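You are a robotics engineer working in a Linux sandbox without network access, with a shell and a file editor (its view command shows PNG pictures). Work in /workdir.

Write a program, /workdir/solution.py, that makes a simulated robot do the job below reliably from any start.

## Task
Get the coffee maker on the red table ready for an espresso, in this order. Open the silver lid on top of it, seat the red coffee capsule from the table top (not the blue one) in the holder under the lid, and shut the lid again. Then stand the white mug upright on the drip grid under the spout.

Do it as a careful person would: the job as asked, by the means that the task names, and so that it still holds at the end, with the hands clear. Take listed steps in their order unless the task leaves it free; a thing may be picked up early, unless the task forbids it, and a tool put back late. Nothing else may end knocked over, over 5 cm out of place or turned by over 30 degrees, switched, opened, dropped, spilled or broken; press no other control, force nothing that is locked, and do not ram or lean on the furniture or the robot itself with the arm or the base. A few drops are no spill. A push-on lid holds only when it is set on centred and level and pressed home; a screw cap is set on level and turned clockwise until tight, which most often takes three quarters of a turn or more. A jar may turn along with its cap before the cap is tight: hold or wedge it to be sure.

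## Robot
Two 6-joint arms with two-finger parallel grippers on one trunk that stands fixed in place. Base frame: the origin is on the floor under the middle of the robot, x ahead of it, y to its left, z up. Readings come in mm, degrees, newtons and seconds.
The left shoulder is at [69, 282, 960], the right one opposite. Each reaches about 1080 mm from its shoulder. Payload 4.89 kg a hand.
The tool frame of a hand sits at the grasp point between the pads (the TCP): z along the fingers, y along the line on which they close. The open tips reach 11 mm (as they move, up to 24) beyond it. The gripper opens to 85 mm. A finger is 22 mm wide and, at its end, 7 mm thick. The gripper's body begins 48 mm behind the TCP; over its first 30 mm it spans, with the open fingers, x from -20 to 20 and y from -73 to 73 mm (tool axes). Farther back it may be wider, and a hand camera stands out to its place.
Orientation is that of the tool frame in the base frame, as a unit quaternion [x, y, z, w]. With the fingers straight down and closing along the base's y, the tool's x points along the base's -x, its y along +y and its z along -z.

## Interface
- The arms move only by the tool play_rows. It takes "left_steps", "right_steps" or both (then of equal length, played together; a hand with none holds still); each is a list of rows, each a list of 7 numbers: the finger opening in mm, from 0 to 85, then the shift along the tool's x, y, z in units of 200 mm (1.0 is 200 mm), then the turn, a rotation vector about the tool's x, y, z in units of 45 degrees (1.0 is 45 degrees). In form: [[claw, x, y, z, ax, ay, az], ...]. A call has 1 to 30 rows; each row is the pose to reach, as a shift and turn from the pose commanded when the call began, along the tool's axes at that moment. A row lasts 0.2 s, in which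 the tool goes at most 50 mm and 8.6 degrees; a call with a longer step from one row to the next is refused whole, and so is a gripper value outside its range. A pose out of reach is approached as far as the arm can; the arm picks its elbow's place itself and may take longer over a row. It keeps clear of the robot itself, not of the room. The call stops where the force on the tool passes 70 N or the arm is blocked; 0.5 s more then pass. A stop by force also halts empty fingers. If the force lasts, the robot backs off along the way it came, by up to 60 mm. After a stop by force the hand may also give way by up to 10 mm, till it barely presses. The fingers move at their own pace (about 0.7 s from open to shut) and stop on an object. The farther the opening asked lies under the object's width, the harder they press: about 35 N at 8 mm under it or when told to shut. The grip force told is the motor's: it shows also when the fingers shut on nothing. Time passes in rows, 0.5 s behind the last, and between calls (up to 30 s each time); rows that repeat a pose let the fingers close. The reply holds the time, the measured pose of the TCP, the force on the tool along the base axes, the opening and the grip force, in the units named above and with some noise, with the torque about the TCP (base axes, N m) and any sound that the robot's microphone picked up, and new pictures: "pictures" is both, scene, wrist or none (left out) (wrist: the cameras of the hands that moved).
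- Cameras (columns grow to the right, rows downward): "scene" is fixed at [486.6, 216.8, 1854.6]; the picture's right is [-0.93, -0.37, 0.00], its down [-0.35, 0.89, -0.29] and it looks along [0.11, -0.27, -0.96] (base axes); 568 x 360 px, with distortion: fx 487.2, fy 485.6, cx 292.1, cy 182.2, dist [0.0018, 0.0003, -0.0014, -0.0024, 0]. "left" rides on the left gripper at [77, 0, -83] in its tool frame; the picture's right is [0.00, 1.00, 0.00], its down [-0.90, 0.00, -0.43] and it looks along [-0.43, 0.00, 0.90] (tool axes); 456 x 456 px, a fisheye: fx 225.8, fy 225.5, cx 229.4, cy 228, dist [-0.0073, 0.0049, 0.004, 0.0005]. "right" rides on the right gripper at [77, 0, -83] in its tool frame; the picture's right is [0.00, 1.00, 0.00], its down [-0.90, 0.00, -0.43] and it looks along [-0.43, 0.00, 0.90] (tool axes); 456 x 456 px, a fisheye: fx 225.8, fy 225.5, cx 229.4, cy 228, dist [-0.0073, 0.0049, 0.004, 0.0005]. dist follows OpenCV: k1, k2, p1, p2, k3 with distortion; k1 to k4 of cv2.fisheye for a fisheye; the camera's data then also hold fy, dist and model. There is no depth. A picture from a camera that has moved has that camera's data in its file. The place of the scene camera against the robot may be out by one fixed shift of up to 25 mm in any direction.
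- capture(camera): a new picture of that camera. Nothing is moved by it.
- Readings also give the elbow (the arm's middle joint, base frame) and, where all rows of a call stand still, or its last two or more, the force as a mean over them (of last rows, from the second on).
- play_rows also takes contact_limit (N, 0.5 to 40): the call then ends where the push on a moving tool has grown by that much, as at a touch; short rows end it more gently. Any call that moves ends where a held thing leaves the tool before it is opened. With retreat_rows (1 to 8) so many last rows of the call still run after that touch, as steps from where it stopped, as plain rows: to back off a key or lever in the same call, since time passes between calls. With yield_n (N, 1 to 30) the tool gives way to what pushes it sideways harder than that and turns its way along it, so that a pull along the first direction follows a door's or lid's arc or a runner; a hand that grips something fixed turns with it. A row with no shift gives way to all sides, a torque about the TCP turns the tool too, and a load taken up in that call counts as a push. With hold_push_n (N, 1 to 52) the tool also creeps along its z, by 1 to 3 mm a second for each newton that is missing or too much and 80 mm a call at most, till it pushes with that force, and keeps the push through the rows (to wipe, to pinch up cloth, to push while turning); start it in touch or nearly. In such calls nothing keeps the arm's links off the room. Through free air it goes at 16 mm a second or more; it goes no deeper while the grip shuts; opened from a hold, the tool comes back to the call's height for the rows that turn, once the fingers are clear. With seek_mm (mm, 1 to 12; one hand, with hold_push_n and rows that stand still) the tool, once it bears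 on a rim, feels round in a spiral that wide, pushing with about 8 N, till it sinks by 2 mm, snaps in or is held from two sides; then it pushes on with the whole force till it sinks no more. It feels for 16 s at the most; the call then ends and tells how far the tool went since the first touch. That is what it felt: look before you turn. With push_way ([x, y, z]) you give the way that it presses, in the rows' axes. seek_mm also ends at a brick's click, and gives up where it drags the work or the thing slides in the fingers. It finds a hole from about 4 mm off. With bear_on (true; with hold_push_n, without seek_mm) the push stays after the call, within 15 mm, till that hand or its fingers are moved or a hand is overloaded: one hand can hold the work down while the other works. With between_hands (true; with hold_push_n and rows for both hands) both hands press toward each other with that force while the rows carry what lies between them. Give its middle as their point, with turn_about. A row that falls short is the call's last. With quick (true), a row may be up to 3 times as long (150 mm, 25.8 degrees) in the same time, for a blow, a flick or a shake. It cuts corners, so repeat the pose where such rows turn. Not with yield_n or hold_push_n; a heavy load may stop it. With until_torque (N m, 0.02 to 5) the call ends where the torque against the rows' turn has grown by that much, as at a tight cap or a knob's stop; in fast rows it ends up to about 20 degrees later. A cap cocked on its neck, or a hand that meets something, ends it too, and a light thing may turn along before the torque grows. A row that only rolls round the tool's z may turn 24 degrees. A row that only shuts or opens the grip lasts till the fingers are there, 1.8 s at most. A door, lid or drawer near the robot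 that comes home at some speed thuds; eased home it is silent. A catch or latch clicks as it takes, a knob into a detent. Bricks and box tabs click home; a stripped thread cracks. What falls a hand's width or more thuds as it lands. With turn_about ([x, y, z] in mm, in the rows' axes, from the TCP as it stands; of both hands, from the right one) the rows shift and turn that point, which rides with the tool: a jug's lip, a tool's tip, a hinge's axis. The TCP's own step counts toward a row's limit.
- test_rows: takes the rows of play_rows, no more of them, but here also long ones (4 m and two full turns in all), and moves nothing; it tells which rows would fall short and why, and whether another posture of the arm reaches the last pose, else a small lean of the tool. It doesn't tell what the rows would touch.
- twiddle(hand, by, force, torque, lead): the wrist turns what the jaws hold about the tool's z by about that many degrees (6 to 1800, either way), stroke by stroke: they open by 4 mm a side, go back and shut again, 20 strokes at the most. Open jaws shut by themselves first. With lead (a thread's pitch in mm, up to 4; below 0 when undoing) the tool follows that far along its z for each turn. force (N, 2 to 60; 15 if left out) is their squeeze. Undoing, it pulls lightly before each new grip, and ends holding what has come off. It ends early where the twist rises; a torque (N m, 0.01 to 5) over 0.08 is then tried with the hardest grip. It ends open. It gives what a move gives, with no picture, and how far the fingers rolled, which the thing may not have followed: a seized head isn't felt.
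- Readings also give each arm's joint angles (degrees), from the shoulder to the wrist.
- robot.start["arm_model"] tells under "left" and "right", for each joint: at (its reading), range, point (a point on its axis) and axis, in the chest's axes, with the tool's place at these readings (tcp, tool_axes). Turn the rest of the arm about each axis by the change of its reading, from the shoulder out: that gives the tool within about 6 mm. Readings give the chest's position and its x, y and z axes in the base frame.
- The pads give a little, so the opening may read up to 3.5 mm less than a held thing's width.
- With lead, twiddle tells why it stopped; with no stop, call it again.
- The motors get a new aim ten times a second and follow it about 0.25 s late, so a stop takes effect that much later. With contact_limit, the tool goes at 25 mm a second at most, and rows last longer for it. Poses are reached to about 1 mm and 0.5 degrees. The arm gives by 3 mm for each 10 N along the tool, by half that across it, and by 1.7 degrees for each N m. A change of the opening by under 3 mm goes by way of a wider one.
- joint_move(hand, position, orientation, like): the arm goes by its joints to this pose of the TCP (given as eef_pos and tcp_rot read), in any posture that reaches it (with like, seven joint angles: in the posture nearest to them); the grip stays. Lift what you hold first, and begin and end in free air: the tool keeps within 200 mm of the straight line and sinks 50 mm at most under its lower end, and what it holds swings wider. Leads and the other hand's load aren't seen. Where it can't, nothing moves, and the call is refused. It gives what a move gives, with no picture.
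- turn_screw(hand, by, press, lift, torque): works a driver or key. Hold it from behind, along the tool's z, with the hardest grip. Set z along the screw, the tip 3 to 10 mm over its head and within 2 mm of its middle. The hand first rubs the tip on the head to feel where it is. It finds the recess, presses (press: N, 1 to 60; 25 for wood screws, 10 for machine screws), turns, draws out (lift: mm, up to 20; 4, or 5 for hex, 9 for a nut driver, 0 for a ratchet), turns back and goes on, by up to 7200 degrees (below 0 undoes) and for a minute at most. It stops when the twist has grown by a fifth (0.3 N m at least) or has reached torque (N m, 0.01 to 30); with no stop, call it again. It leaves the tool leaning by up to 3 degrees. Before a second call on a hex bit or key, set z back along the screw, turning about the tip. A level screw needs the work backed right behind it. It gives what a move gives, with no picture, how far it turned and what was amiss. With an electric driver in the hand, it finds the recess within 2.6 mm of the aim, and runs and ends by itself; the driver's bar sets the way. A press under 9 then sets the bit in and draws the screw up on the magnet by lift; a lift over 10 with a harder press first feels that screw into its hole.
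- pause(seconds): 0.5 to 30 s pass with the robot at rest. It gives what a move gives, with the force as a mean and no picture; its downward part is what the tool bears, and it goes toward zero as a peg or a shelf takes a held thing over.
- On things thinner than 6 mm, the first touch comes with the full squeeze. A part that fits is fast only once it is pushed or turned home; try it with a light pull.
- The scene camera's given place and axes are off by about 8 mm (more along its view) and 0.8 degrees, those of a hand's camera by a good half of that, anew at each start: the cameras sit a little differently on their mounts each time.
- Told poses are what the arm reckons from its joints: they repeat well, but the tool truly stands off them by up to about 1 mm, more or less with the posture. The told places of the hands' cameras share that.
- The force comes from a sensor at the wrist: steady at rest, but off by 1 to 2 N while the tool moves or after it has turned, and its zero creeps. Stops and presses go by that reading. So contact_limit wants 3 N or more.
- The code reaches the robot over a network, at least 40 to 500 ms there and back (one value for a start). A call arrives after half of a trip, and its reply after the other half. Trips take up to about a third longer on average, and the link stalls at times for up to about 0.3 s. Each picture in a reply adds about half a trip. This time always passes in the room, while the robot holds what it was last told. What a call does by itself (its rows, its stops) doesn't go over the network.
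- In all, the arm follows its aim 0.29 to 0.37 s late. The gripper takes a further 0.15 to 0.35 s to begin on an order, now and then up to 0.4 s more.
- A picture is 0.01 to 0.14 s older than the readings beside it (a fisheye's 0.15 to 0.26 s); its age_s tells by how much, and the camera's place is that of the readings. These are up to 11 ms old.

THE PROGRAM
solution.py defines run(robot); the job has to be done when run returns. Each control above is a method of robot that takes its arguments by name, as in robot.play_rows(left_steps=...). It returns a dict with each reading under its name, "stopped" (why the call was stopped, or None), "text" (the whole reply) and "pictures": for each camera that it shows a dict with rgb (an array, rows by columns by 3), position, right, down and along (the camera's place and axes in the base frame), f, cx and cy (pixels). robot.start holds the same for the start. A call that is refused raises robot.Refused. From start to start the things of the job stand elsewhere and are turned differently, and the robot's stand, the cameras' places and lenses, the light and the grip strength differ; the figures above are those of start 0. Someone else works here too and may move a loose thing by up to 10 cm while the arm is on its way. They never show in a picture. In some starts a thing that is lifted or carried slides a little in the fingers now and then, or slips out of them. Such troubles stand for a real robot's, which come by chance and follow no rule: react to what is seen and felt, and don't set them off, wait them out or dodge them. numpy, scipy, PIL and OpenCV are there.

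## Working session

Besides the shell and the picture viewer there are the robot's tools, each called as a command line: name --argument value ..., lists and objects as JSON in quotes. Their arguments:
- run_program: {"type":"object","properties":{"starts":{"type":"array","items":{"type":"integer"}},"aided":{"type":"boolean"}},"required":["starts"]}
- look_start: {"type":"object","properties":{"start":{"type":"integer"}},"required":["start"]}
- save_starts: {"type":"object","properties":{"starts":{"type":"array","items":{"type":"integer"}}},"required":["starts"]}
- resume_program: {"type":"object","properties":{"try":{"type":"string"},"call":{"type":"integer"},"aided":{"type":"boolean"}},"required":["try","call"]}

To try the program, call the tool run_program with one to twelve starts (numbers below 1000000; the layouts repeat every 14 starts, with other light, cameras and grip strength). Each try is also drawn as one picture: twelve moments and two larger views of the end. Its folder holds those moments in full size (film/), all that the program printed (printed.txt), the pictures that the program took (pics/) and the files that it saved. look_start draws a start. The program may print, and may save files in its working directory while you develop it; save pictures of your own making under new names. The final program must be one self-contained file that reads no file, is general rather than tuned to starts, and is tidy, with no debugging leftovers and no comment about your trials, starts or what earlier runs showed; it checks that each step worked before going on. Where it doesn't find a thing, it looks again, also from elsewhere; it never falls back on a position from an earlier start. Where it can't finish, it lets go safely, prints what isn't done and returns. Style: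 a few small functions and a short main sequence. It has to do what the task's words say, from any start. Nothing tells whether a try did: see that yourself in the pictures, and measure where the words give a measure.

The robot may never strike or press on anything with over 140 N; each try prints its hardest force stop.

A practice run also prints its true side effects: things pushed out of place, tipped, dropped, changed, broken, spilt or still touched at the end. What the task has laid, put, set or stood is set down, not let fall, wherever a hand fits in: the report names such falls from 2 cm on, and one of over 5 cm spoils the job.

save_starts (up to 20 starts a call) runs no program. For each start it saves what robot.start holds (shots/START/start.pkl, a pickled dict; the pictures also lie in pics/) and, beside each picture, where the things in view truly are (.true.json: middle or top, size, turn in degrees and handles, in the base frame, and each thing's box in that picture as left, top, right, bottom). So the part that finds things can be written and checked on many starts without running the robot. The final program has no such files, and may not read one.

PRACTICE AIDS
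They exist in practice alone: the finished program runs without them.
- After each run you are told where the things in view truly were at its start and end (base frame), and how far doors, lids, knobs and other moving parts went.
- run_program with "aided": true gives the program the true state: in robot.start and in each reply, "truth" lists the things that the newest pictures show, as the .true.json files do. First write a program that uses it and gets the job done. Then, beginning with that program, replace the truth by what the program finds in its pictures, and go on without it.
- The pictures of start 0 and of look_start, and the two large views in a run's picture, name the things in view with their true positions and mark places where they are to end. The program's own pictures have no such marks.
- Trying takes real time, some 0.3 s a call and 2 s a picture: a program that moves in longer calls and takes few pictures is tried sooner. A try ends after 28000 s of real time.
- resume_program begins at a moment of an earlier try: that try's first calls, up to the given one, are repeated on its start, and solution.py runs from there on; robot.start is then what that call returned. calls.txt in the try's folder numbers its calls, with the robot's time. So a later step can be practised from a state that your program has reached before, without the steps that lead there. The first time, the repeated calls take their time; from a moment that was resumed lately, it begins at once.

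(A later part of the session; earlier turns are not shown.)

run_program --starts '[300,301,302,303,304,305,306,307,308,309,310,311]'

```text
start 300: the program ran to its end; ended at 380 s after 167 calls; force stops 0; side effects: none; picture: runs/025_start300/film.png
truly, at the start (base frame, mm): coffee maker lid middle [828.0, 235.0, 1003.0], turned to -0.0 degrees (shut 0.0, open 100.0); coffee capsule middle [852.0, 61.0, 734.0], turned -1.0 degrees; mug middle [853.0, -92.0, 769.0], turned -129.0 degrees; coffee maker cup stand top [808.0, 234.0, 732.0], turned -90.0 degrees
truly, at the end (base frame, mm): coffee maker lid middle [827.0, 235.0, 1004.0], turned to 0.9 degrees (shut 0.0, open 100.0); mug middle [812.0, 249.0, 780.0], turned 68.0 degrees
truly, parts that move: coffee maker lid turns from 0 (shut) to 100 (open) degrees: -0 at the start, -0 to 97.4 on the way, 0.9 at the end; lungo button slides from 0 (shut) to 2 (open) mm: -0 at the start, -0 to -0 on the way, -0 at the end; espresso button slides from 0 (shut) to 2 (open) mm: -0 at the start, -0 to -0 on the way, -0 at the end; yellow bottle lamp button slides from 0 (shut) to 2 (open) mm: -0 at the start, -0 to -0 on the way, -0 at the end; upper red drawer slides from 0 (shut) to 240 (open) mm: 0 at the start, 0 to 0 on the way, 0 at the end; lower red drawer slides from 0 (shut) to 240 (open) mm: 0 at the start, 0 to 0 on the way, 0 at the end

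start 301: the program ran to its end; ended at 323 s after 151 calls; force stops 0; side effects: none; picture: runs/025_start301/film.png
truly, at the start (base frame, mm): coffee maker lid middle [778.0, 185.0, 1003.0], turned to -0.0 degrees (shut 0.0, open 100.0); coffee capsule middle [752.0, -8.0, 734.0], turned 0.0 degrees; mug middle [805.0, -206.0, 769.0], turned -96.0 degrees; coffee maker cup stand top [758.0, 184.0, 732.0], turned -90.0 degrees
truly, at the end (base frame, mm): coffee maker lid middle [778.0, 185.0, 1004.0], turned to 0.9 degrees (shut 0.0, open 100.0); mug middle [764.0, 200.0, 780.0], turned 69.0 degrees
truly, parts that move: coffee maker lid turns from 0 (shut) to 100 (open) degrees: -0 at the start, -0 to 97.4 on the way, 0.9 at the end; espresso button slides from 0 (shut) to 2 (open) mm: -0 at the start, -0 to -0 on the way, -0 at the end; lungo button slides from 0 (shut) to 2 (open) mm: -0 at the start, -0 to -0 on the way, -0 at the end; yellow bottle lamp button slides from 0 (shut) to 2 (open) mm: -0 at the start, -0 to -0 on the way, -0 at the end; upper red drawer slides from 0 (shut) to 240 (open) mm: 0 at the start, 0 to 0 on the way, 0 at the end; lower red drawer slides from 0 (shut) to 240 (open) mm: 0 at the start, 0 to 0 on the way, 0 at the end

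start 302: the program ran to its end; ended at 347 s after 147 calls; force stops 0; side effects: none; picture: runs/025_start302/film.png
truly, at the start (base frame, mm): coffee maker lid middle [828.0, 135.0, 1003.0], turned to -0.0 degrees (shut 0.0, open 100.0); coffee capsule middle [793.0, -81.0, 734.0], turned 112.0 degrees; mug middle [844.0, -244.0, 769.0], turned -94.0 degrees; coffee maker cup stand top [808.0, 134.0, 732.0], turned -90.0 degrees
truly, at the end (base frame, mm): coffee maker lid middle [827.0, 135.0, 1004.0], turned to 0.9 degrees (shut 0.0, open 100.0); mug middle [814.0, 149.0, 780.0], turned 67.0 degrees
truly, parts that move: coffee maker lid turns from 0 (shut) to 100 (open) degrees: -0 at the start, -0 to 96.5 on the way, 0.9 at the end; lungo button slides from 0 (shut) to 2 (open) mm: -0 at the start, -0 to -0 on the way, -0 at the end; espresso button slides from 0 (shut) to 2 (open) mm: -0 at the start, -0 to -0 on the way, -0 at the end; yellow bottle lamp button slides from 0 (shut) to 2 (open) mm: -0 at the start, -0 to -0 on the way, -0 at the end; upper red drawer slides from 0 (shut) to 240 (open) mm: 0 at the start, 0 to 0 on the way, 0 at the end; lower red drawer slides from 0 (shut) to 240 (open) mm: 0 at the start, 0 to 0 on the way, 0 at the end

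start 303: the program ran to its end; ended at 307 s after 142 calls; force stops 0; side effects: none; picture: runs/025_start303/film.png
truly, at the start (base frame, mm): coffee maker lid middle [778.0, 185.0, 1003.0], turned to -0.0 degrees (shut 0.0, open 100.0); coffee capsule middle [735.0, 45.0, 734.0], turned 34.0 degrees; mug middle [770.0, -104.0, 769.0], turned 3.0 degrees; coffee maker cup stand top [758.0, 184.0, 732.0], turned -90.0 degrees
truly, at the end (base frame, mm): coffee maker lid middle [777.0, 185.0, 1004.0], turned to 0.9 degrees (shut 0.0, open 100.0); mug middle [765.0, 201.0, 780.0], turned 68.0 degrees; coffee maker cup stand top [758.0, 184.0, 732.0], turned -90.0 degrees
truly, parts that move: coffee maker lid turns from 0 (shut) to 100 (open) degrees: -0 at the start, -0 to 97.3 on the way, 0.9 at the end; espresso button slides from 0 (shut) to 2 (open) mm: -0 at the start, -0 to -0 on the way, -0 at the end; lungo button slides from 0 (shut) to 2 (open) mm: -0 at the start, -0 to -0 on the way, -0 at the end; yellow bottle lamp button slides from 0 (shut) to 2 (open) mm: -0 at the start, -0 to -0 on the way, -0 at the end; upper red drawer slides from 0 (shut) to 240 (open) mm: 0 at the start, 0 to 0 on the way, 0 at the end; lower red drawer slides from 0 (shut) to 240 (open) mm: 0 at the start, 0 to 0 on the way, 0 at the end

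start 304: the program ran to its end; ended at 310 s after 145 calls; force stops 0; side effects: none; picture: runs/025_start304/film.png
truly, at the start (base frame, mm): coffee maker lid middle [778.0, 135.0, 1003.0], turned to -0.0 degrees (shut 0.0, open 100.0); coffee capsule middle [751.0, 6.0, 734.0], turned -51.0 degrees; mug middle [830.0, -278.0, 770.0], turned 167.0 degrees; coffee maker cup stand top [758.0, 134.0, 732.0], turned -90.0 degrees
truly, at the end (base frame, mm): coffee maker lid middle [777.0, 135.0, 1004.0], turned to 0.9 degrees (shut 0.0, open 100.0); mug middle [766.0, 151.0, 780.0], turned 66.0 degrees; coffee maker cup stand top [758.0, 134.0, 732.0], turned -90.0 degrees
truly, parts that move: coffee maker lid turns from 0 (shut) to 100 (open) degrees: -0 at the start, -0 to 97.5 on the way, 0.9 at the end; espresso button slides from 0 (shut) to 2 (open) mm: -0 at the start, -0 to -0 on the way, -0 at the end; lungo button slides from 0 (shut) to 2 (open) mm: -0 at the start, -0 to -0 on the way, -0 at the end; yellow bottle lamp button slides from 0 (shut) to 2 (open) mm: -0 at the start, -0 to -0 on the way, -0 at the end; upper red drawer slides from 0 (shut) to 240 (open) mm: 0 at the start, 0 to 0 on the way, 0 at the end; lower red drawer slides from 0 (shut) to 240 (open) mm: 0 at the start, 0 to 0 on the way, 0 at the end

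start 305: the program ran to its end; ended at 320 s after 151 calls; force stops 0; side effects: none; picture: runs/025_start305/film.png
truly, at the start (base frame, mm): coffee maker lid middle [728.0, 135.0, 1003.0], turned to -0.0 degrees (shut 0.0, open 100.0); coffee capsule middle [746.0, -37.0, 734.0], turned 177.0 degrees; mug middle [772.0, -275.0, 770.0], turned -63.0 degrees; coffee maker cup stand top [708.0, 134.0, 732.0], turned -90.0 degrees
truly, at the end (base frame, mm): coffee maker lid middle [728.0, 135.0, 1004.0], turned to 0.9 degrees (shut 0.0, open 100.0); mug middle [712.0, 152.0, 780.0], turned 73.0 degrees; coffee maker cup stand top [708.0, 134.0, 732.0], turned -90.0 degrees
truly, parts that move: coffee maker lid turns from 0 (shut) to 100 (open) degrees: -0 at the start, -0 to 98 on the way, 0.9 at the end; espresso button slides from 0 (shut) to 2 (open) mm: -0 at the start, -0 to -0 on the way, -0 at the end; lungo button slides from 0 (shut) to 2 (open) mm: -0 at the start, -0 to -0 on the way, -0 at the end; yellow bottle lamp button slides from 0 (shut) to 2 (open) mm: -0 at the start, -0 to -0 on the way, -0 at the end; upper red drawer slides from 0 (shut) to 240 (open) mm: 0 at the start, 0 to 0 on the way, 0 at the end; lower red drawer slides from 0 (shut) to 240 (open) mm: 0 at the start, 0 to 0 on the way, 0 at the end

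start 306: the program ran to its end; ended at 309 s after 147 calls; force stops 0; side effects: none; picture: runs/025_start306/film.png
truly, at the start (base frame, mm): coffee maker lid middle [778.0, 135.0, 1003.0], turned to -0.0 degrees (shut 0.0, open 100.0); coffee capsule middle [792.0, -63.0, 734.0], turned -3.0 degrees; mug middle [846.0, -248.0, 770.0], turned -49.0 degrees; coffee maker cup stand top [758.0, 134.0, 732.0], turned -90.0 degrees
truly, at the end (base frame, mm): coffee maker lid middle [777.0, 135.0, 1004.0], turned to 0.9 degrees (shut 0.0, open 100.0); mug middle [763.0, 150.0, 780.0], turned 68.0 degrees
truly, parts that move: coffee maker lid turns from 0 (shut) to 100 (open) degrees: -0 at the start, -0 to 97.4 on the way, 0.9 at the end; lungo button slides from 0 (shut) to 2 (open) mm: -0 at the start, -0 to -0 on the way, -0 at the end; espresso button slides from 0 (shut) to 2 (open) mm: -0 at the start, -0 to -0 on the way, -0 at the end; yellow bottle lamp button slides from 0 (shut) to 2 (open) mm: -0 at the start, -0 to -0 on the way, -0 at the end; upper red drawer slides from 0 (shut) to 240 (open) mm: 0 at the start, 0 to 0 on the way, 0 at the end; lower red drawer slides from 0 (shut) to 240 (open) mm: 0 at the start, 0 to 0 on the way, 0 at the end

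start 307: the program ran to its end; ended at 311 s after 146 calls; force stops 0; side effects: none; picture: runs/025_start307/film.png
truly, at the start (base frame, mm): coffee maker lid middle [728.0, 135.0, 1003.0], turned to -0.0 degrees (shut 0.0, open 100.0); coffee capsule middle [697.0, 9.0, 734.0], turned 41.0 degrees; mug middle [783.0, -163.0, 769.0], turned 39.0 degrees; coffee maker cup stand top [708.0, 134.0, 732.0], turned -90.0 degrees
truly, at the end (base frame, mm): coffee maker lid middle [727.0, 135.0, 1004.0], turned to 0.9 degrees (shut 0.0, open 100.0); mug middle [714.0, 150.0, 780.0], turned 68.0 degrees; coffee maker cup stand top [708.0, 134.0, 732.0], turned -90.0 degrees
truly, parts that move: coffee maker lid turns from 0 (shut) to 100 (open) degrees: -0 at the start, -0 to 97.2 on the way, 0.9 at the end; lungo button slides from 0 (shut) to 2 (open) mm: -0 at the start, -0 to -0 on the way, -0 at the end; espresso button slides from 0 (shut) to 2 (open) mm: -0 at the start, -0 to -0 on the way, -0 at the end; yellow bottle lamp button slides from 0 (shut) to 2 (open) mm: -0 at the start, -0 to -0 on the way, -0 at the end; upper red drawer slides from 0 (shut) to 240 (open) mm: 0 at the start, 0 to 0 on the way, 0 at the end; lower red drawer slides from 0 (shut) to 240 (open) mm: 0 at the start, 0 to 0 on the way, 0 at the end

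start 308: the program ran to its end; ended at 395 s after 169 calls; force stops 0; side effects: none; picture: runs/025_start308/film.png
truly, at the start (base frame, mm): coffee maker lid middle [728.0, 135.0, 1003.0], turned to -0.0 degrees (shut 0.0, open 100.0); coffee capsule middle [717.0, -11.0, 734.0], turned -49.0 degrees; mug middle [803.0, -152.0, 769.0], turned -140.0 degrees; coffee maker cup stand top [708.0, 134.0, 732.0], turned -90.0 degrees
truly, at the end (base frame, mm): coffee maker lid middle [727.0, 135.0, 1004.0], turned to 0.9 degrees (shut 0.0, open 100.0); mug middle [713.0, 152.0, 780.0], turned 71.0 degrees; coffee maker cup stand top [708.0, 134.0, 732.0], turned -90.0 degrees
truly, parts that move: coffee maker lid turns from 0 (shut) to 100 (open) degrees: -0 at the start, -0 to 97.2 on the way, 0.9 at the end; lungo button slides from 0 (shut) to 2 (open) mm: -0 at the start, -0 to -0 on the way, -0 at the end; espresso button slides from 0 (shut) to 2 (open) mm: -0 at the start, -0 to -0 on the way, -0 at the end; yellow bottle lamp button slides from 0 (shut) to 2 (open) mm: -0 at the start, -0 to -0 on the way, -0 at the end; upper red drawer slides from 0 (shut) to 240 (open) mm: 0 at the start, 0 to 0 on the way, 0 at the end; lower red drawer slides from 0 (shut) to 240 (open) mm: 0 at the start, 0 to 0 on the way, 0 at the end

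start 309: the program ran to its end; ended at 340 s after 146 calls; force stops 0; side effects: none; picture: runs/025_start309/film.png
truly, at the start (base frame, mm): coffee maker lid middle [828.0, 135.0, 1003.0], turned to -0.0 degrees (shut 0.0, open 100.0); coffee capsule middle [855.0, -34.0, 734.0], turned -95.0 degrees; mug middle [850.0, -275.0, 769.0], turned -164.0 degrees; coffee maker cup stand top [808.0, 134.0, 732.0], turned -90.0 degrees
truly, at the end (base frame, mm): coffee maker lid middle [827.0, 135.0, 1004.0], turned to 0.9 degrees (shut 0.0, open 100.0); mug middle [812.0, 151.0, 780.0], turned 73.0 degrees; coffee maker cup stand top [808.0, 134.0, 732.0], turned -90.0 degrees
truly, parts that move: coffee maker lid turns from 0 (shut) to 100 (open) degrees: -0 at the start, -0 to 96.9 on the way, 0.9 at the end; espresso button slides from 0 (shut) to 2 (open) mm: -0 at the start, -0 to -0 on the way, -0 at the end; lungo button slides from 0 (shut) to 2 (open) mm: -0 at the start, -0 to -0 on the way, -0 at the end; yellow bottle lamp button slides from 0 (shut) to 2 (open) mm: -0 at the start, -0 to -0 on the way, -0 at the end; upper red drawer slides from 0 (shut) to 240 (open) mm: 0 at the start, 0 to 0 on the way, 0 at the end; lower red drawer slides from 0 (shut) to 240 (open) mm: 0 at the start, 0 to 0 on the way, 0 at the end

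start 310: the program ran to its end; ended at 316 s after 161 calls; force stops 0; side effects: none; picture: runs/025_start310/film.png
truly, at the start (base frame, mm): coffee maker lid middle [778.0, 185.0, 1003.0], turned to -0.0 degrees (shut 0.0, open 100.0); coffee capsule middle [735.0, -10.0, 734.0], turned 95.0 degrees; mug middle [762.0, -219.0, 769.0], turned -14.0 degrees; coffee maker cup stand top [758.0, 184.0, 732.0], turned -90.0 degrees
truly, at the end (base frame, mm): coffee maker lid middle [777.0, 185.0, 1004.0], turned to 0.9 degrees (shut 0.0, open 100.0); mug middle [764.0, 201.0, 780.0], turned 70.0 degrees; coffee maker cup stand top [758.0, 184.0, 732.0], turned -90.0 degrees
truly, parts that move: coffee maker lid turns from 0 (shut) to 100 (open) degrees: -0 at the start, -0 to 97.7 on the way, 0.9 at the end; lungo button slides from 0 (shut) to 2 (open) mm: -0 at the start, -0 to -0 on the way, -0 at the end; espresso button slides from 0 (shut) to 2 (open) mm: -0 at the start, -0 to -0 on the way, -0 at the end; yellow bottle lamp button slides from 0 (shut) to 2 (open) mm: -0 at the start, -0 to -0 on the way, -0 at the end; upper red drawer slides from 0 (shut) to 240 (open) mm: 0 at the start, 0 to 0 on the way, 0 at the end; lower red drawer slides from 0 (shut) to 240 (open) mm: 0 at the start, 0 to 0 on the way, 0 at the end

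start 311: the program ran to its end; ended at 364 s after 148 calls; force stops 0; side effects: none; picture: runs/025_start311/film.png
truly, at the start (base frame, mm): coffee maker lid middle [728.0, 135.0, 1003.0], turned to -0.0 degrees (shut 0.0, open 100.0); coffee capsule middle [750.0, -3.0, 734.0], turned -158.0 degrees; mug middle [807.0, -212.0, 769.0], turned -119.0 degrees; coffee maker cup stand top [708.0, 134.0, 732.0], turned -90.0 degrees
truly, at the end (base frame, mm): coffee maker lid middle [728.0, 135.0, 1004.0], turned to 0.9 degrees (shut 0.0, open 100.0); mug middle [715.0, 150.0, 780.0], turned 68.0 degrees; coffee maker cup stand top [709.0, 134.0, 732.0], turned -90.0 degrees
truly, parts that move: coffee maker lid turns from 0 (shut) to 100 (open) degrees: -0 at the start, -0 to 97.4 on the way, 0.9 at the end; lungo button slides from 0 (shut) to 2 (open) mm: -0 at the start, -0 to -0 on the way, -0 at the end; espresso button slides from 0 (shut) to 2 (open) mm: -0 at the start, -0 to -0 on the way, -0 at the end; yellow bottle lamp button slides from 0 (shut) to 2 (open) mm: -0 at the start, -0 to -0 on the way, -0 at the end; upper red drawer slides from 0 (shut) to 240 (open) mm: 0 at the start, 0 to 0 on the way, 0 at the end; lower red drawer slides from 0 (shut) to 240 (open) mm: 0 at the start, 0 to 0 on the way, 0 at the end
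```

```bash
cd /workdir && cat dev/check.py | head -60; python3 dev/check.py 025; for d in runs/025_*; do echo -n "$d: "; cat $d/printed.txt | head -3; echo; done
```

```text
"""check.py RUN: last look into the holder, and last look at the mug, of each try; counts of pictures."""
import sys,glob,json,re,numpy as np,cv2
from PIL import Image
tops,bots=[],[]
def proj(j,p):
    d=np.array([j['right'],j['down'],j['along']])@(np.array(p)-j['position']); r=np.hypot(*d[:2]); th=np.arctan2(r,d[2])
    return np.array([j['cx'],j['cy']])+j['f']*th*d[:2]/r
def cut(f,p,h,label):
    j=json.load(open(f[:-4]+'.json')); c=proj(j,p).round().astype(int); im=np.pad(np.array(Image.open(f).convert('RGB')),((h,h),(h,h),(0,0)))[c[1]:c[1]+2*h,c[0]:c[0]+2*h]
    im=np.ascontiguousarray(cv2.resize(im,(240,240),interpolation=cv2.INTER_CUBIC)[::-1,::-1]); cv2.putText(im,label,(4,18),0,0.6,(255,255,0),2); return im
for d in sorted(glob.glob(f'/workdir/runs/{sys.argv[1]}_start*'),key=lambda d:int(d.split('start')[1])):
    n=int(d.split('start')[1]); T=json.load(open(f'/workdir/shots/{n%14}/pics/000_scene.true.json'))['things']
    piv=np.array([t for t in T if t['name']=='coffee maker lid'][0]['pivot'])
    fs=sorted(glob.glob(d+'/pics/*_right.png'),key=lambda f:int(f.split('/')[-1].split('_')[0])); J=[json.load(open(f[:-4]+'.json')) for f in fs]
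    hold=[f for f,j in zip(fs,J) if abs(j['position'][2]-piv[2]-95)<12 and j['position'][1]-piv[1]>-135]
    low=[j['position'][2]-piv[2] for j in J]
    k=fs.index(hold[-1]) if hold else len(fs)
    print(n,'capsule approaches',sum(z<-195 for z in low[:k]),'holder looks',len(hold),'mug top grips',sum(-135<z<-100 for z in low[k:]),'side grips',sum(z<-195 for z in low[k:]),'left pics',len(glob.glob(d+'/pics/*_left.png')),open(d+'/printed.txt').read().strip()[:100])
    tops.append(cut(hold[-1],piv+[-76,0,-45],55,str(n)) if hold else np.zeros((240,240,3),np.uint8)); bots.append(cut(fs[-1],piv+[-87,0,-240],75,str(n)))
def rows(ims): ims=ims+[0*ims[0]]*(-len(ims)%6); return [np.hstack(ims[i:i+6]) for i in range(0,len(ims),6)]
Image.fromarray(np.vstack(rows(tops)+rows(bots))).save('/workdir/v/check.png')
300 capsule approaches 2 holder looks 1 mug top grips 1 side grips 1 left pics 7 
301 capsule approaches 1 holder looks 1 mug top grips 1 side grips 1 left pics 7 
302 capsule approaches 1 holder looks 1 mug top grips 1 side grips 1 left pics 7 
303 capsule approaches 1 holder looks 1 mug top grips 1 side grips 1 left pics 7 
304 capsule approaches 1 holder looks 1 mug top grips 1 side grips 1 left pics 7 
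305 capsule approaches 1 holder looks 1 mug top grips 1 side grips 1 left pics 7 
306 capsule approaches 1 holder looks 1 mug top grips 1 side grips 1 left pics 7 
307 capsule approaches 1 holder looks 1 mug top grips 1 side grips 1 left pics 7 
308 capsule approaches 1 holder looks 1 mug top grips 1 side grips 2 left pics 7 
309 capsule approaches 1 holder looks 1 mug top grips 1 side grips 1 left pics 7 
310 capsule approaches 2 holder looks 1 mug top grips 1 side grips 1 left pics 7 
311 capsule approaches 1 holder looks 1 mug top grips 1 side grips 1 left pics 7 
runs/025_start300: 
runs/025_start301: 
runs/025_start302: 
runs/025_start303: 
runs/025_start304: 
runs/025_start305: 
runs/025_start306: 
runs/025_start307: 
runs/025_start308: 
runs/025_start309: 
runs/025_start310: 
runs/025_start311: 
```

View /workdir/v/check.png

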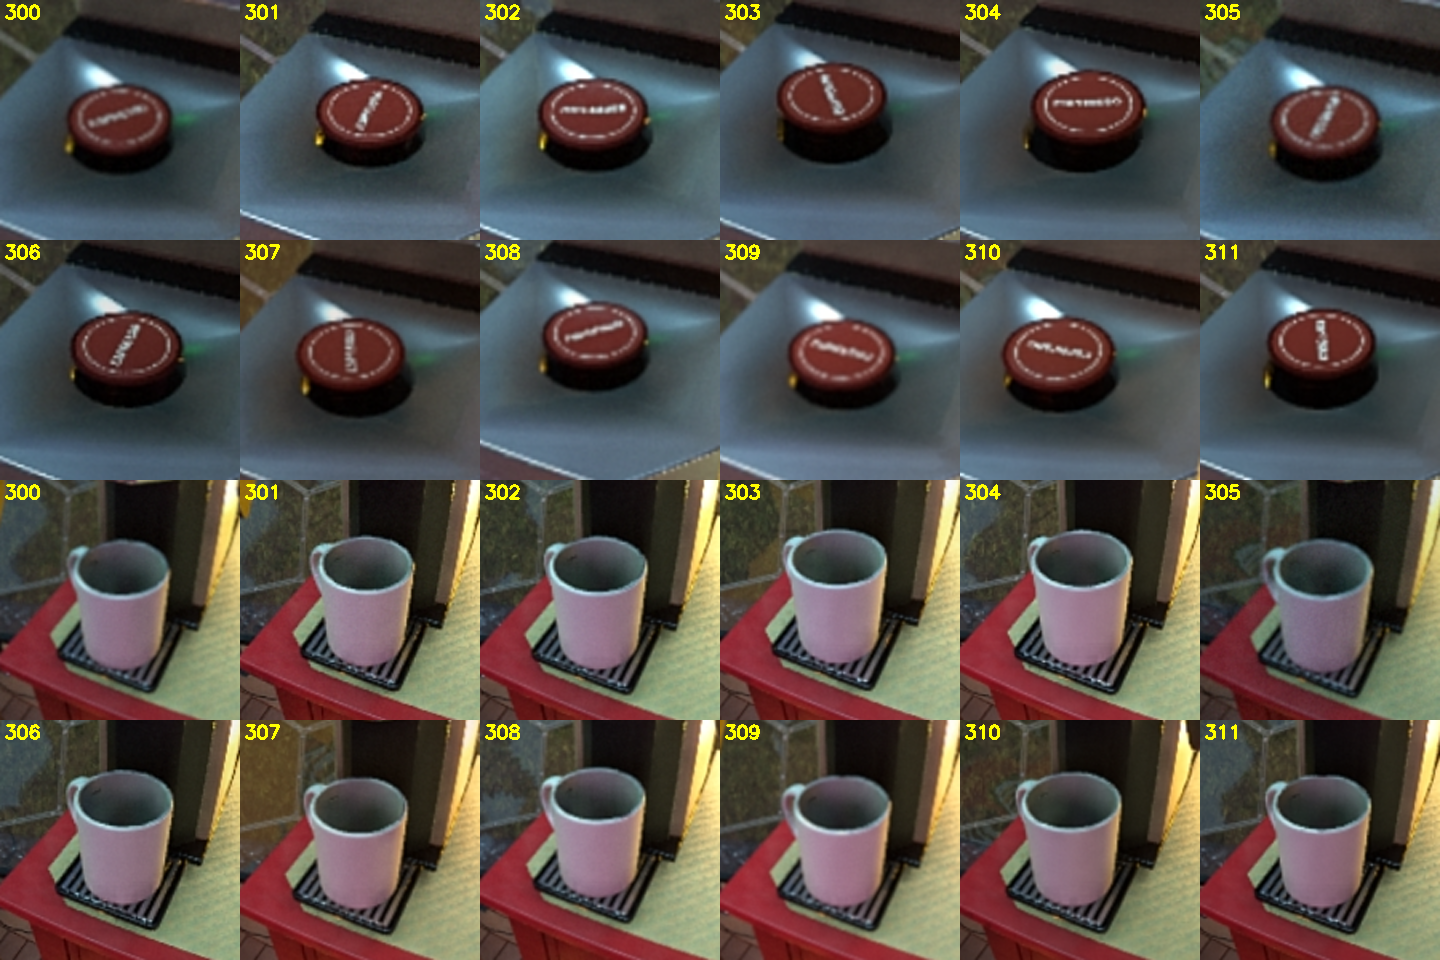

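View /workdir/runs/025_start308/film.png

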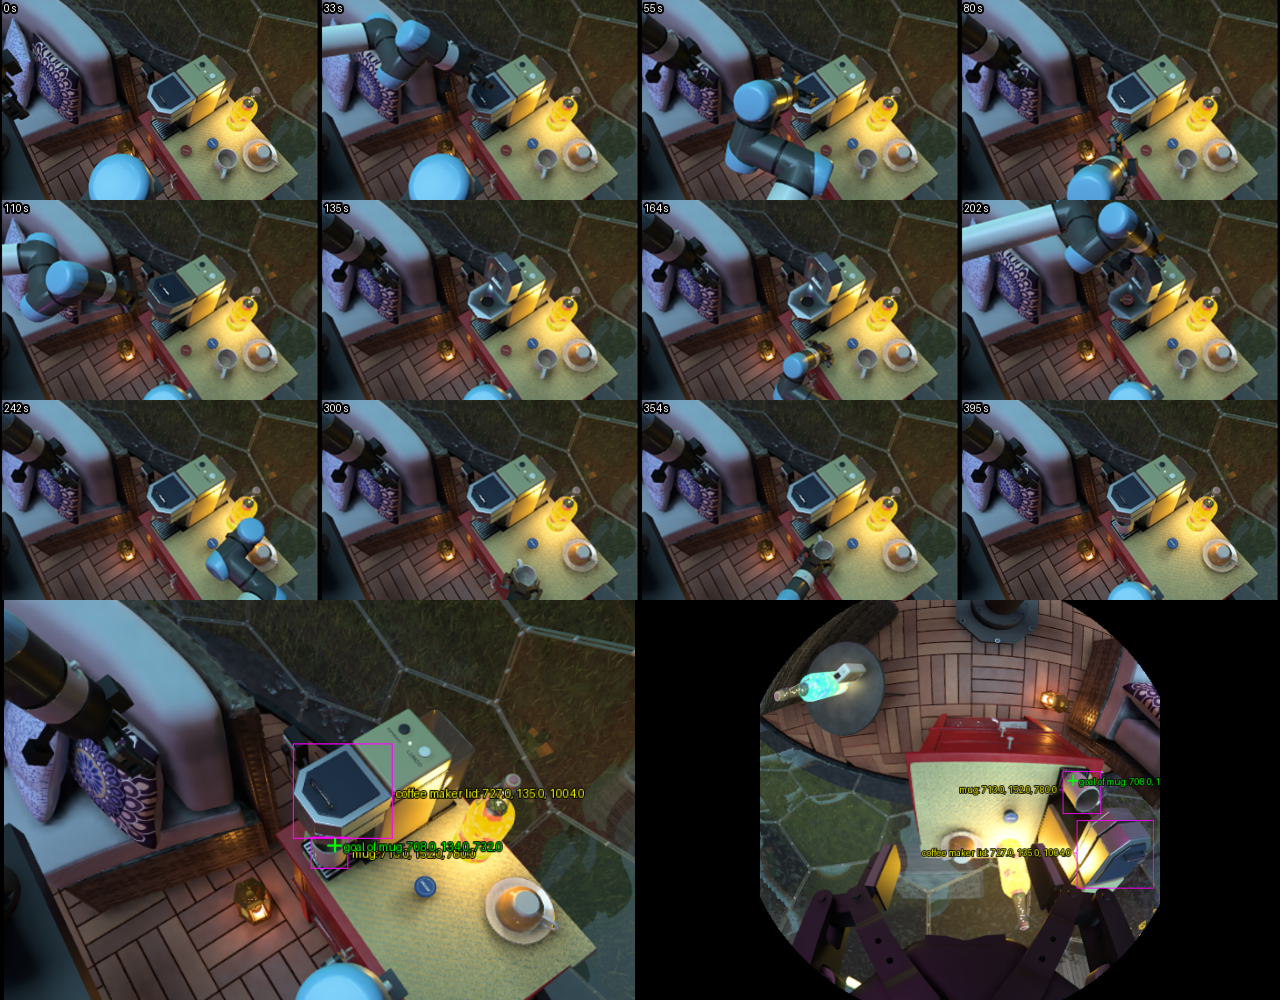

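```bash
cd /workdir && ls runs/025_start308 | head; sed -n 110,170p runs/025_start308/calls.txt | cut -c1-220
```

```text
calls.txt
film
film.png
pics
printed.txt
solution.py
110 282.7 s play_rows
111 283.2 s capture
112 284.0 s test_rows
113 284.5 s test_rows
114 287.5 s play_rows
115 287.9 s capture
116 288.8 s test_rows
117 289.3 s test_rows
118 292.1 s play_rows
119 292.6 s capture
120 293.3 s test_rows
121 297.8 s play_rows
122 300.5 s play_rows
123 301.0 s capture
124 304.5 s play_rows
125 306.1 s play_rows
126 308.4 s play_rows
127 311.9 s play_rows
128 314.9 s play_rows
129 317.9 s play_rows
130 319.9 s play_rows
131 321.3 s play_rows
132 323.0 s play_rows
133 326.3 s play_rows
134 326.7 s test_rows
135 330.8 s play_rows
136 331.1 s capture
137 331.9 s test_rows
138 332.4 s test_rows
139 335.8 s play_rows
140 336.3 s capture
141 337.0 s test_rows
142 337.5 s test_rows
143 340.9 s play_rows
144 341.3 s capture
145 342.0 s test_rows
146 345.6 s play_rows
147 348.3 s play_rows
148 348.7 s capture
149 352.1 s play_rows
150 353.7 s play_rows
151 356.1 s play_rows
152 357.6 s play_rows
153 360.2 s play_rows
154 363.2 s play_rows
155 365.8 s play_rows
156 368.0 s play_rows
157 370.2 s play_rows
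158 372.4 s play_rows
159 374.6 s play_rows
160 376.7 s play_rows
161 378.5 s play_rows
162 381.2 s play_rows
163 382.8 s play_rows
164 386.2 s play_rows
165 386.6 s test_rows
166 389.8 s play_rows
167 390.2 s capture
168 390.9 s test_rows
169 394.4 s play_rows
```

run_program --starts '[312,313,314,315,316,317,318,319,320,321,322,323]'

```text
start 312: the program ran to its end; ended at 383 s after 150 calls; force stops 0; side effects: none; picture: runs/026_start312/film.png
truly, at the start (base frame, mm): coffee maker lid middle [778.0, 185.0, 1003.0], turned to -0.0 degrees (shut 0.0, open 100.0); coffee capsule middle [753.0, 41.0, 734.0], turned -47.0 degrees; mug middle [849.0, -184.0, 770.0], turned -50.0 degrees; coffee maker cup stand top [758.0, 184.0, 732.0], turned -90.0 degrees
truly, at the end (base frame, mm): coffee maker lid middle [778.0, 185.0, 1004.0], turned to 0.9 degrees (shut 0.0, open 100.0); mug middle [763.0, 202.0, 780.0], turned 73.0 degrees; coffee maker cup stand top [758.0, 184.0, 732.0], turned -90.0 degrees
truly, parts that move: coffee maker lid turns from 0 (shut) to 100 (open) degrees: -0 at the start, -0 to 97.8 on the way, 0.9 at the end; lungo button slides from 0 (shut) to 2 (open) mm: -0 at the start, -0 to -0 on the way, -0 at the end; espresso button slides from 0 (shut) to 2 (open) mm: -0 at the start, -0 to -0 on the way, -0 at the end; yellow bottle lamp button slides from 0 (shut) to 2 (open) mm: -0 at the start, -0 to -0 on the way, -0 at the end; upper red drawer slides from 0 (shut) to 240 (open) mm: 0 at the start, 0 to 0 on the way, 0 at the end; lower red drawer slides from 0 (shut) to 240 (open) mm: 0 at the start, 0 to 0 on the way, 0 at the end

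start 313: the program ran to its end; ended at 317 s after 144 calls; force stops 0; side effects: none; picture: runs/026_start313/film.png
truly, at the start (base frame, mm): coffee maker lid middle [728.0, 135.0, 1003.0], turned to -0.0 degrees (shut 0.0, open 100.0); coffee capsule middle [733.0, 7.0, 734.0], turned 109.0 degrees; mug middle [747.0, -208.0, 769.0], turned 57.0 degrees; coffee maker cup stand top [708.0, 134.0, 732.0], turned -90.0 degrees
truly, at the end (base frame, mm): coffee maker lid middle [727.0, 135.0, 1004.0], turned to 0.9 degrees (shut 0.0, open 100.0); mug middle [715.0, 151.0, 780.0], turned 68.0 degrees; coffee maker cup stand top [708.0, 134.0, 732.0], turned -90.0 degrees
truly, parts that move: coffee maker lid turns from 0 (shut) to 100 (open) degrees: -0 at the start, -0 to 97.6 on the way, 0.9 at the end; lungo button slides from 0 (shut) to 2 (open) mm: -0 at the start, -0 to -0 on the way, -0 at the end; espresso button slides from 0 (shut) to 2 (open) mm: -0 at the start, -0 to -0 on the way, -0 at the end; yellow bottle lamp button slides from 0 (shut) to 2 (open) mm: -0 at the start, -0 to -0 on the way, -0 at the end; upper red drawer slides from 0 (shut) to 240 (open) mm: 0 at the start, 0 to 0 on the way, 0 at the end; lower red drawer slides from 0 (shut) to 240 (open) mm: 0 at the start, 0 to 0 on the way, 0 at the end

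start 314: the program ran to its end; ended at 354 s after 167 calls; force stops 0; side effects: none; picture: runs/026_start314/film.png
truly, at the start (base frame, mm): coffee maker lid middle [828.0, 235.0, 1003.0], turned to -0.0 degrees (shut 0.0, open 100.0); coffee capsule middle [852.0, 61.0, 734.0], turned -1.0 degrees; mug middle [853.0, -92.0, 769.0], turned -129.0 degrees; coffee maker cup stand top [808.0, 234.0, 732.0], turned -90.0 degrees
truly, at the end (base frame, mm): coffee maker lid middle [828.0, 235.0, 1004.0], turned to 0.9 degrees (shut 0.0, open 100.0); mug middle [816.0, 250.0, 780.0], turned 67.0 degrees; coffee maker cup stand top [808.0, 234.0, 732.0], turned -90.0 degrees
truly, parts that move: coffee maker lid turns from 0 (shut) to 100 (open) degrees: -0 at the start, -0 to 97 on the way, 0.9 at the end; lungo button slides from 0 (shut) to 2 (open) mm: -0 at the start, -0 to -0 on the way, -0 at the end; espresso button slides from 0 (shut) to 2 (open) mm: -0 at the start, -0 to -0 on the way, -0 at the end; yellow bottle lamp button slides from 0 (shut) to 2 (open) mm: -0 at the start, -0 to -0 on the way, -0 at the end; upper red drawer slides from 0 (shut) to 240 (open) mm: 0 at the start, 0 to 0 on the way, 0 at the end; lower red drawer slides from 0 (shut) to 240 (open) mm: 0 at the start, 0 to 0 on the way, 0 at the end

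start 315: the program ran to its end; ended at 359 s after 164 calls; force stops 0; side effects: none; picture: runs/026_start315/film.png
truly, at the start (base frame, mm): coffee maker lid middle [778.0, 185.0, 1003.0], turned to -0.0 degrees (shut 0.0, open 100.0); coffee capsule middle [752.0, -8.0, 734.0], turned 0.0 degrees; mug middle [805.0, -206.0, 769.0], turned -96.0 degrees; coffee maker cup stand top [758.0, 184.0, 732.0], turned -90.0 degrees
truly, at the end (base frame, mm): coffee maker lid middle [778.0, 185.0, 1004.0], turned to 0.9 degrees (shut 0.0, open 100.0); mug middle [763.0, 202.0, 780.0], turned 71.0 degrees; coffee maker cup stand top [759.0, 184.0, 732.0], turned -90.0 degrees
truly, parts that move: coffee maker lid turns from 0 (shut) to 100 (open) degrees: -0 at the start, -0 to 98 on the way, 0.9 at the end; espresso button slides from 0 (shut) to 2 (open) mm: -0 at the start, -0 to -0 on the way, -0 at the end; lungo button slides from 0 (shut) to 2 (open) mm: -0 at the start, -0 to -0 on the way, -0 at the end; yellow bottle lamp button slides from 0 (shut) to 2 (open) mm: -0 at the start, -0 to -0 on the way, -0 at the end; upper red drawer slides from 0 (shut) to 240 (open) mm: 0 at the start, 0 to 0 on the way, 0 at the end; lower red drawer slides from 0 (shut) to 240 (open) mm: 0 at the start, 0 to 0 on the way, 0 at the end

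start 316: the program ran to its end; ended at 316 s after 151 calls; force stops 0; side effects: none; picture: runs/026_start316/film.png
truly, at the start (base frame, mm): coffee maker lid middle [828.0, 135.0, 1003.0], turned to -0.0 degrees (shut 0.0, open 100.0); coffee capsule middle [793.0, -81.0, 734.0], turned 112.0 degrees; mug middle [844.0, -244.0, 769.0], turned -94.0 degrees; coffee maker cup stand top [808.0, 134.0, 732.0], turned -90.0 degrees
truly, at the end (base frame, mm): coffee maker lid middle [827.0, 135.0, 1004.0], turned to 0.9 degrees (shut 0.0, open 100.0); mug middle [814.0, 150.0, 780.0], turned 67.0 degrees; coffee maker cup stand top [808.0, 134.0, 732.0], turned -90.0 degrees
truly, parts that move: coffee maker lid turns from 0 (shut) to 100 (open) degrees: -0 at the start, -0 to 97 on the way, 0.9 at the end; espresso button slides from 0 (shut) to 2 (open) mm: -0 at the start, -0 to -0 on the way, -0 at the end; lungo button slides from 0 (shut) to 2 (open) mm: -0 at the start, -0 to -0 on the way, -0 at the end; yellow bottle lamp button slides from 0 (shut) to 2 (open) mm: -0 at the start, -0 to -0 on the way, -0 at the end; upper red drawer slides from 0 (shut) to 240 (open) mm: 0 at the start, 0 to 0 on the way, 0 at the end; lower red drawer slides from 0 (shut) to 240 (open) mm: 0 at the start, 0 to 0 on the way, 0 at the end

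start 317: the program ran to its end; ended at 328 s after 142 calls; force stops 0; side effects: none; picture: runs/026_start317/film.png
truly, at the start (base frame, mm): coffee maker lid middle [778.0, 185.0, 1003.0], turned to -0.0 degrees (shut 0.0, open 100.0); coffee capsule middle [735.0, 45.0, 734.0], turned 34.0 degrees; mug middle [770.0, -104.0, 769.0], turned 3.0 degrees; coffee maker cup stand top [758.0, 184.0, 732.0], turned -90.0 degrees
truly, at the end (base frame, mm): coffee maker lid middle [777.0, 185.0, 1004.0], turned to 0.9 degrees (shut 0.0, open 100.0); mug middle [763.0, 200.0, 780.0], turned 69.0 degrees; coffee maker cup stand top [758.0, 184.0, 732.0], turned -90.0 degrees
truly, parts that move: coffee maker lid turns from 0 (shut) to 100 (open) degrees: -0 at the start, -0 to 97.2 on the way, 0.9 at the end; lungo button slides from 0 (shut) to 2 (open) mm: -0 at the start, -0 to -0 on the way, -0 at the end; espresso button slides from 0 (shut) to 2 (open) mm: -0 at the start, -0 to -0 on the way, -0 at the end; yellow bottle lamp button slides from 0 (shut) to 2 (open) mm: -0 at the start, -0 to -0 on the way, -0 at the end; upper red drawer slides from 0 (shut) to 240 (open) mm: 0 at the start, 0 to 0 on the way, 0 at the end; lower red drawer slides from 0 (shut) to 240 (open) mm: 0 at the start, 0 to 0 on the way, 0 at the end

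start 318: the program ran to its end; ended at 336 s after 145 calls; force stops 0; side effects: none; picture: runs/026_start318/film.png
truly, at the start (base frame, mm): coffee maker lid middle [778.0, 135.0, 1003.0], turned to -0.0 degrees (shut 0.0, open 100.0); coffee capsule middle [751.0, 6.0, 734.0], turned -51.0 degrees; mug middle [830.0, -278.0, 770.0], turned 167.0 degrees; coffee maker cup stand top [758.0, 134.0, 732.0], turned -90.0 degrees
truly, at the end (base frame, mm): coffee maker lid middle [777.0, 135.0, 1004.0], turned to 0.9 degrees (shut 0.0, open 100.0); mug middle [764.0, 151.0, 780.0], turned 67.0 degrees; coffee maker cup stand top [758.0, 134.0, 732.0], turned -90.0 degrees
truly, parts that move: coffee maker lid turns from 0 (shut) to 100 (open) degrees: -0 at the start, -0 to 97.6 on the way, 0.9 at the end; lungo button slides from 0 (shut) to 2 (open) mm: -0 at the start, -0 to -0 on the way, -0 at the end; espresso button slides from 0 (shut) to 2 (open) mm: -0 at the start, -0 to -0 on the way, -0 at the end; yellow bottle lamp button slides from 0 (shut) to 2 (open) mm: -0 at the start, -0 to -0 on the way, -0 at the end; upper red drawer slides from 0 (shut) to 240 (open) mm: 0 at the start, 0 to 0 on the way, 0 at the end; lower red drawer slides from 0 (shut) to 240 (open) mm: 0 at the start, 0 to 0 on the way, 0 at the end

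start 319: the program ran to its end; ended at 361 s after 170 calls; force stops 0; side effects: none; picture: runs/026_start319/film.png
truly, at the start (base frame, mm): coffee maker lid middle [728.0, 135.0, 1003.0], turned to -0.0 degrees (shut 0.0, open 100.0); coffee capsule middle [746.0, -37.0, 734.0], turned 177.0 degrees; mug middle [772.0, -275.0, 770.0], turned -63.0 degrees; coffee maker cup stand top [708.0, 134.0, 732.0], turned -90.0 degrees
truly, at the end (base frame, mm): coffee maker lid middle [727.0, 135.0, 1004.0], turned to 0.9 degrees (shut 0.0, open 100.0); mug middle [716.0, 150.0, 780.0], turned 70.0 degrees; coffee maker cup stand top [708.0, 134.0, 732.0], turned -90.0 degrees
truly, parts that move: coffee maker lid turns from 0 (shut) to 100 (open) degrees: -0 at the start, -0 to 97.5 on the way, 0.9 at the end; lungo button slides from 0 (shut) to 2 (open) mm: -0 at the start, -0 to -0 on the way, -0 at the end; espresso button slides from 0 (shut) to 2 (open) mm: -0 at the start, -0 to -0 on the way, -0 at the end; yellow bottle lamp button slides from 0 (shut) to 2 (open) mm: -0 at the start, -0 to -0 on the way, -0 at the end; upper red drawer slides from 0 (shut) to 240 (open) mm: 0 at the start, 0 to 0 on the way, 0 at the end; lower red drawer slides from 0 (shut) to 240 (open) mm: 0 at the start, 0 to 0 on the way, 0 at the end

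start 320: the program ran to its end; ended at 312 s after 147 calls; force stops 0; side effects: none; picture: runs/026_start320/film.png
truly, at the start (base frame, mm): coffee maker lid middle [778.0, 135.0, 1003.0], turned to -0.0 degrees (shut 0.0, open 100.0); coffee capsule middle [792.0, -63.0, 734.0], turned -3.0 degrees; mug middle [846.0, -248.0, 770.0], turned -49.0 degrees; coffee maker cup stand top [758.0, 134.0, 732.0], turned -90.0 degrees
truly, at the end (base frame, mm): coffee maker lid middle [777.0, 135.0, 1004.0], turned to 0.9 degrees (shut 0.0, open 100.0); mug middle [764.0, 150.0, 780.0], turned 67.0 degrees; coffee maker cup stand top [758.0, 134.0, 732.0], turned -90.0 degrees
truly, parts that move: coffee maker lid turns from 0 (shut) to 100 (open) degrees: -0 at the start, -0 to 96.8 on the way, 0.9 at the end; lungo button slides from 0 (shut) to 2 (open) mm: -0 at the start, -0 to -0 on the way, -0 at the end; espresso button slides from 0 (shut) to 2 (open) mm: -0 at the start, -0 to -0 on the way, -0 at the end; yellow bottle lamp button slides from 0 (shut) to 2 (open) mm: -0 at the start, -0 to -0 on the way, -0 at the end; upper red drawer slides from 0 (shut) to 240 (open) mm: 0 at the start, 0 to 0 on the way, 0 at the end; lower red drawer slides from 0 (shut) to 240 (open) mm: 0 at the start, 0 to 0 on the way, 0 at the end

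start 321: the program ran to its end; ended at 319 s after 143 calls; force stops 0; side effects: none; picture: runs/026_start321/film.png
truly, at the start (base frame, mm): coffee maker lid middle [728.0, 135.0, 1003.0], turned to -0.0 degrees (shut 0.0, open 100.0); coffee capsule middle [697.0, 9.0, 734.0], turned 41.0 degrees; mug middle [783.0, -163.0, 769.0], turned 39.0 degrees; coffee maker cup stand top [708.0, 134.0, 732.0], turned -90.0 degrees
truly, at the end (base frame, mm): coffee maker lid middle [728.0, 135.0, 1004.0], turned to 0.9 degrees (shut 0.0, open 100.0); mug middle [715.0, 150.0, 780.0], turned 68.0 degrees; coffee maker cup stand top [709.0, 134.0, 732.0], turned -90.0 degrees
truly, parts that move: coffee maker lid turns from 0 (shut) to 100 (open) degrees: -0 at the start, -0 to 97.4 on the way, 0.9 at the end; espresso button slides from 0 (shut) to 2 (open) mm: -0 at the start, -0 to -0 on the way, -0 at the end; lungo button slides from 0 (shut) to 2 (open) mm: -0 at the start, -0 to -0 on the way, -0 at the end; yellow bottle lamp button slides from 0 (shut) to 2 (open) mm: -0 at the start, -0 to -0 on the way, -0 at the end; upper red drawer slides from 0 (shut) to 240 (open) mm: 0 at the start, 0 to 0 on the way, 0 at the end; lower red drawer slides from 0 (shut) to 240 (open) mm: 0 at the start, 0 to 0 on the way, 0 at the end

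start 322: the program ran to its end; ended at 42 s after 18 calls; force stops 0; side effects: none; picture: runs/026_start322/film.png
truly, at the start (base frame, mm): coffee maker lid middle [728.0, 135.0, 1003.0], turned to -0.0 degrees (shut 0.0, open 100.0); coffee capsule middle [717.0, -11.0, 734.0], turned -49.0 degrees; mug middle [803.0, -152.0, 769.0], turned -140.0 degrees; coffee maker cup stand top [708.0, 134.0, 732.0], turned -90.0 degrees
truly, at the end (base frame, mm): coffee maker lid middle [728.0, 135.0, 1003.0], turned to -0.0 degrees (shut 0.0, open 100.0); coffee capsule middle [717.0, -11.0, 734.0], turned -49.0 degrees; mug middle [803.0, -152.0, 769.0], turned -140.0 degrees; coffee maker cup stand top [708.0, 134.0, 732.0], turned -90.0 degrees; lungo button middle [894.0, 105.0, 1028.0], slid to -0.0 (shut 0.0, open 2.0); espresso button middle [894.0, 165.0, 1027.0], slid to -0.0 (shut 0.0, open 2.0); capsule coffee maker middle [836.0, 134.0, 873.0], turned -90.0 degrees; yellow bottle lamp button middle [984.0, -29.0, 1035.0], slid to -0.0 (shut 0.0, open 2.0)
truly, parts that move: coffee maker lid turns from 0 (shut) to 100 (open) degrees: -0 at the start, -0 to -0 on the way, -0 at the end; lungo button slides from 0 (shut) to 2 (open) mm: -0 at the start, -0 to -0 on the way, -0 at the end; espresso button slides from 0 (shut) to 2 (open) mm: -0 at the start, -0 to -0 on the way, -0 at the end; yellow bottle lamp button slides from 0 (shut) to 2 (open) mm: -0 at the start, -0 to -0 on the way, -0 at the end
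Not done: open the lid, seat the red capsule, shut the lid, stand the mug on the grid (row 1 steps farther than a row can; nothing moved).

start 323: the program ran to its end; ended at 353 s after 146 calls; force stops 0; side effects: none; picture: runs/026_start323/film.png
truly, at the start (base frame, mm): coffee maker lid middle [828.0, 135.0, 1003.0], turned to -0.0 degrees (shut 0.0, open 100.0); coffee capsule middle [855.0, -34.0, 734.0], turned -95.0 degrees; mug middle [850.0, -275.0, 769.0], turned -164.0 degrees; coffee maker cup stand top [808.0, 134.0, 732.0], turned -90.0 degrees
truly, at the end (base frame, mm): coffee maker lid middle [827.0, 135.0, 1004.0], turned to 0.9 degrees (shut 0.0, open 100.0); mug middle [815.0, 150.0, 780.0], turned 66.0 degrees; coffee maker cup stand top [808.0, 134.0, 732.0], turned -90.0 degrees
truly, parts that move: coffee maker lid turns from 0 (shut) to 100 (open) degrees: -0 at the start, -0 to 97.1 on the way, 0.9 at the end; lungo button slides from 0 (shut) to 2 (open) mm: -0 at the start, -0 to -0 on the way, -0 at the end; espresso button slides from 0 (shut) to 2 (open) mm: -0 at the start, -0 to -0 on the way, -0 at the end; yellow bottle lamp button slides from 0 (shut) to 2 (open) mm: -0 at the start, -0 to -0 on the way, -0 at the end; upper red drawer slides from 0 (shut) to 240 (open) mm: 0 at the start, 0 to 0 on the way, 0 at the end; lower red drawer slides from 0 (shut) to 240 (open) mm: 0 at the start, 0 to 0 on the way, 0 at the end
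```

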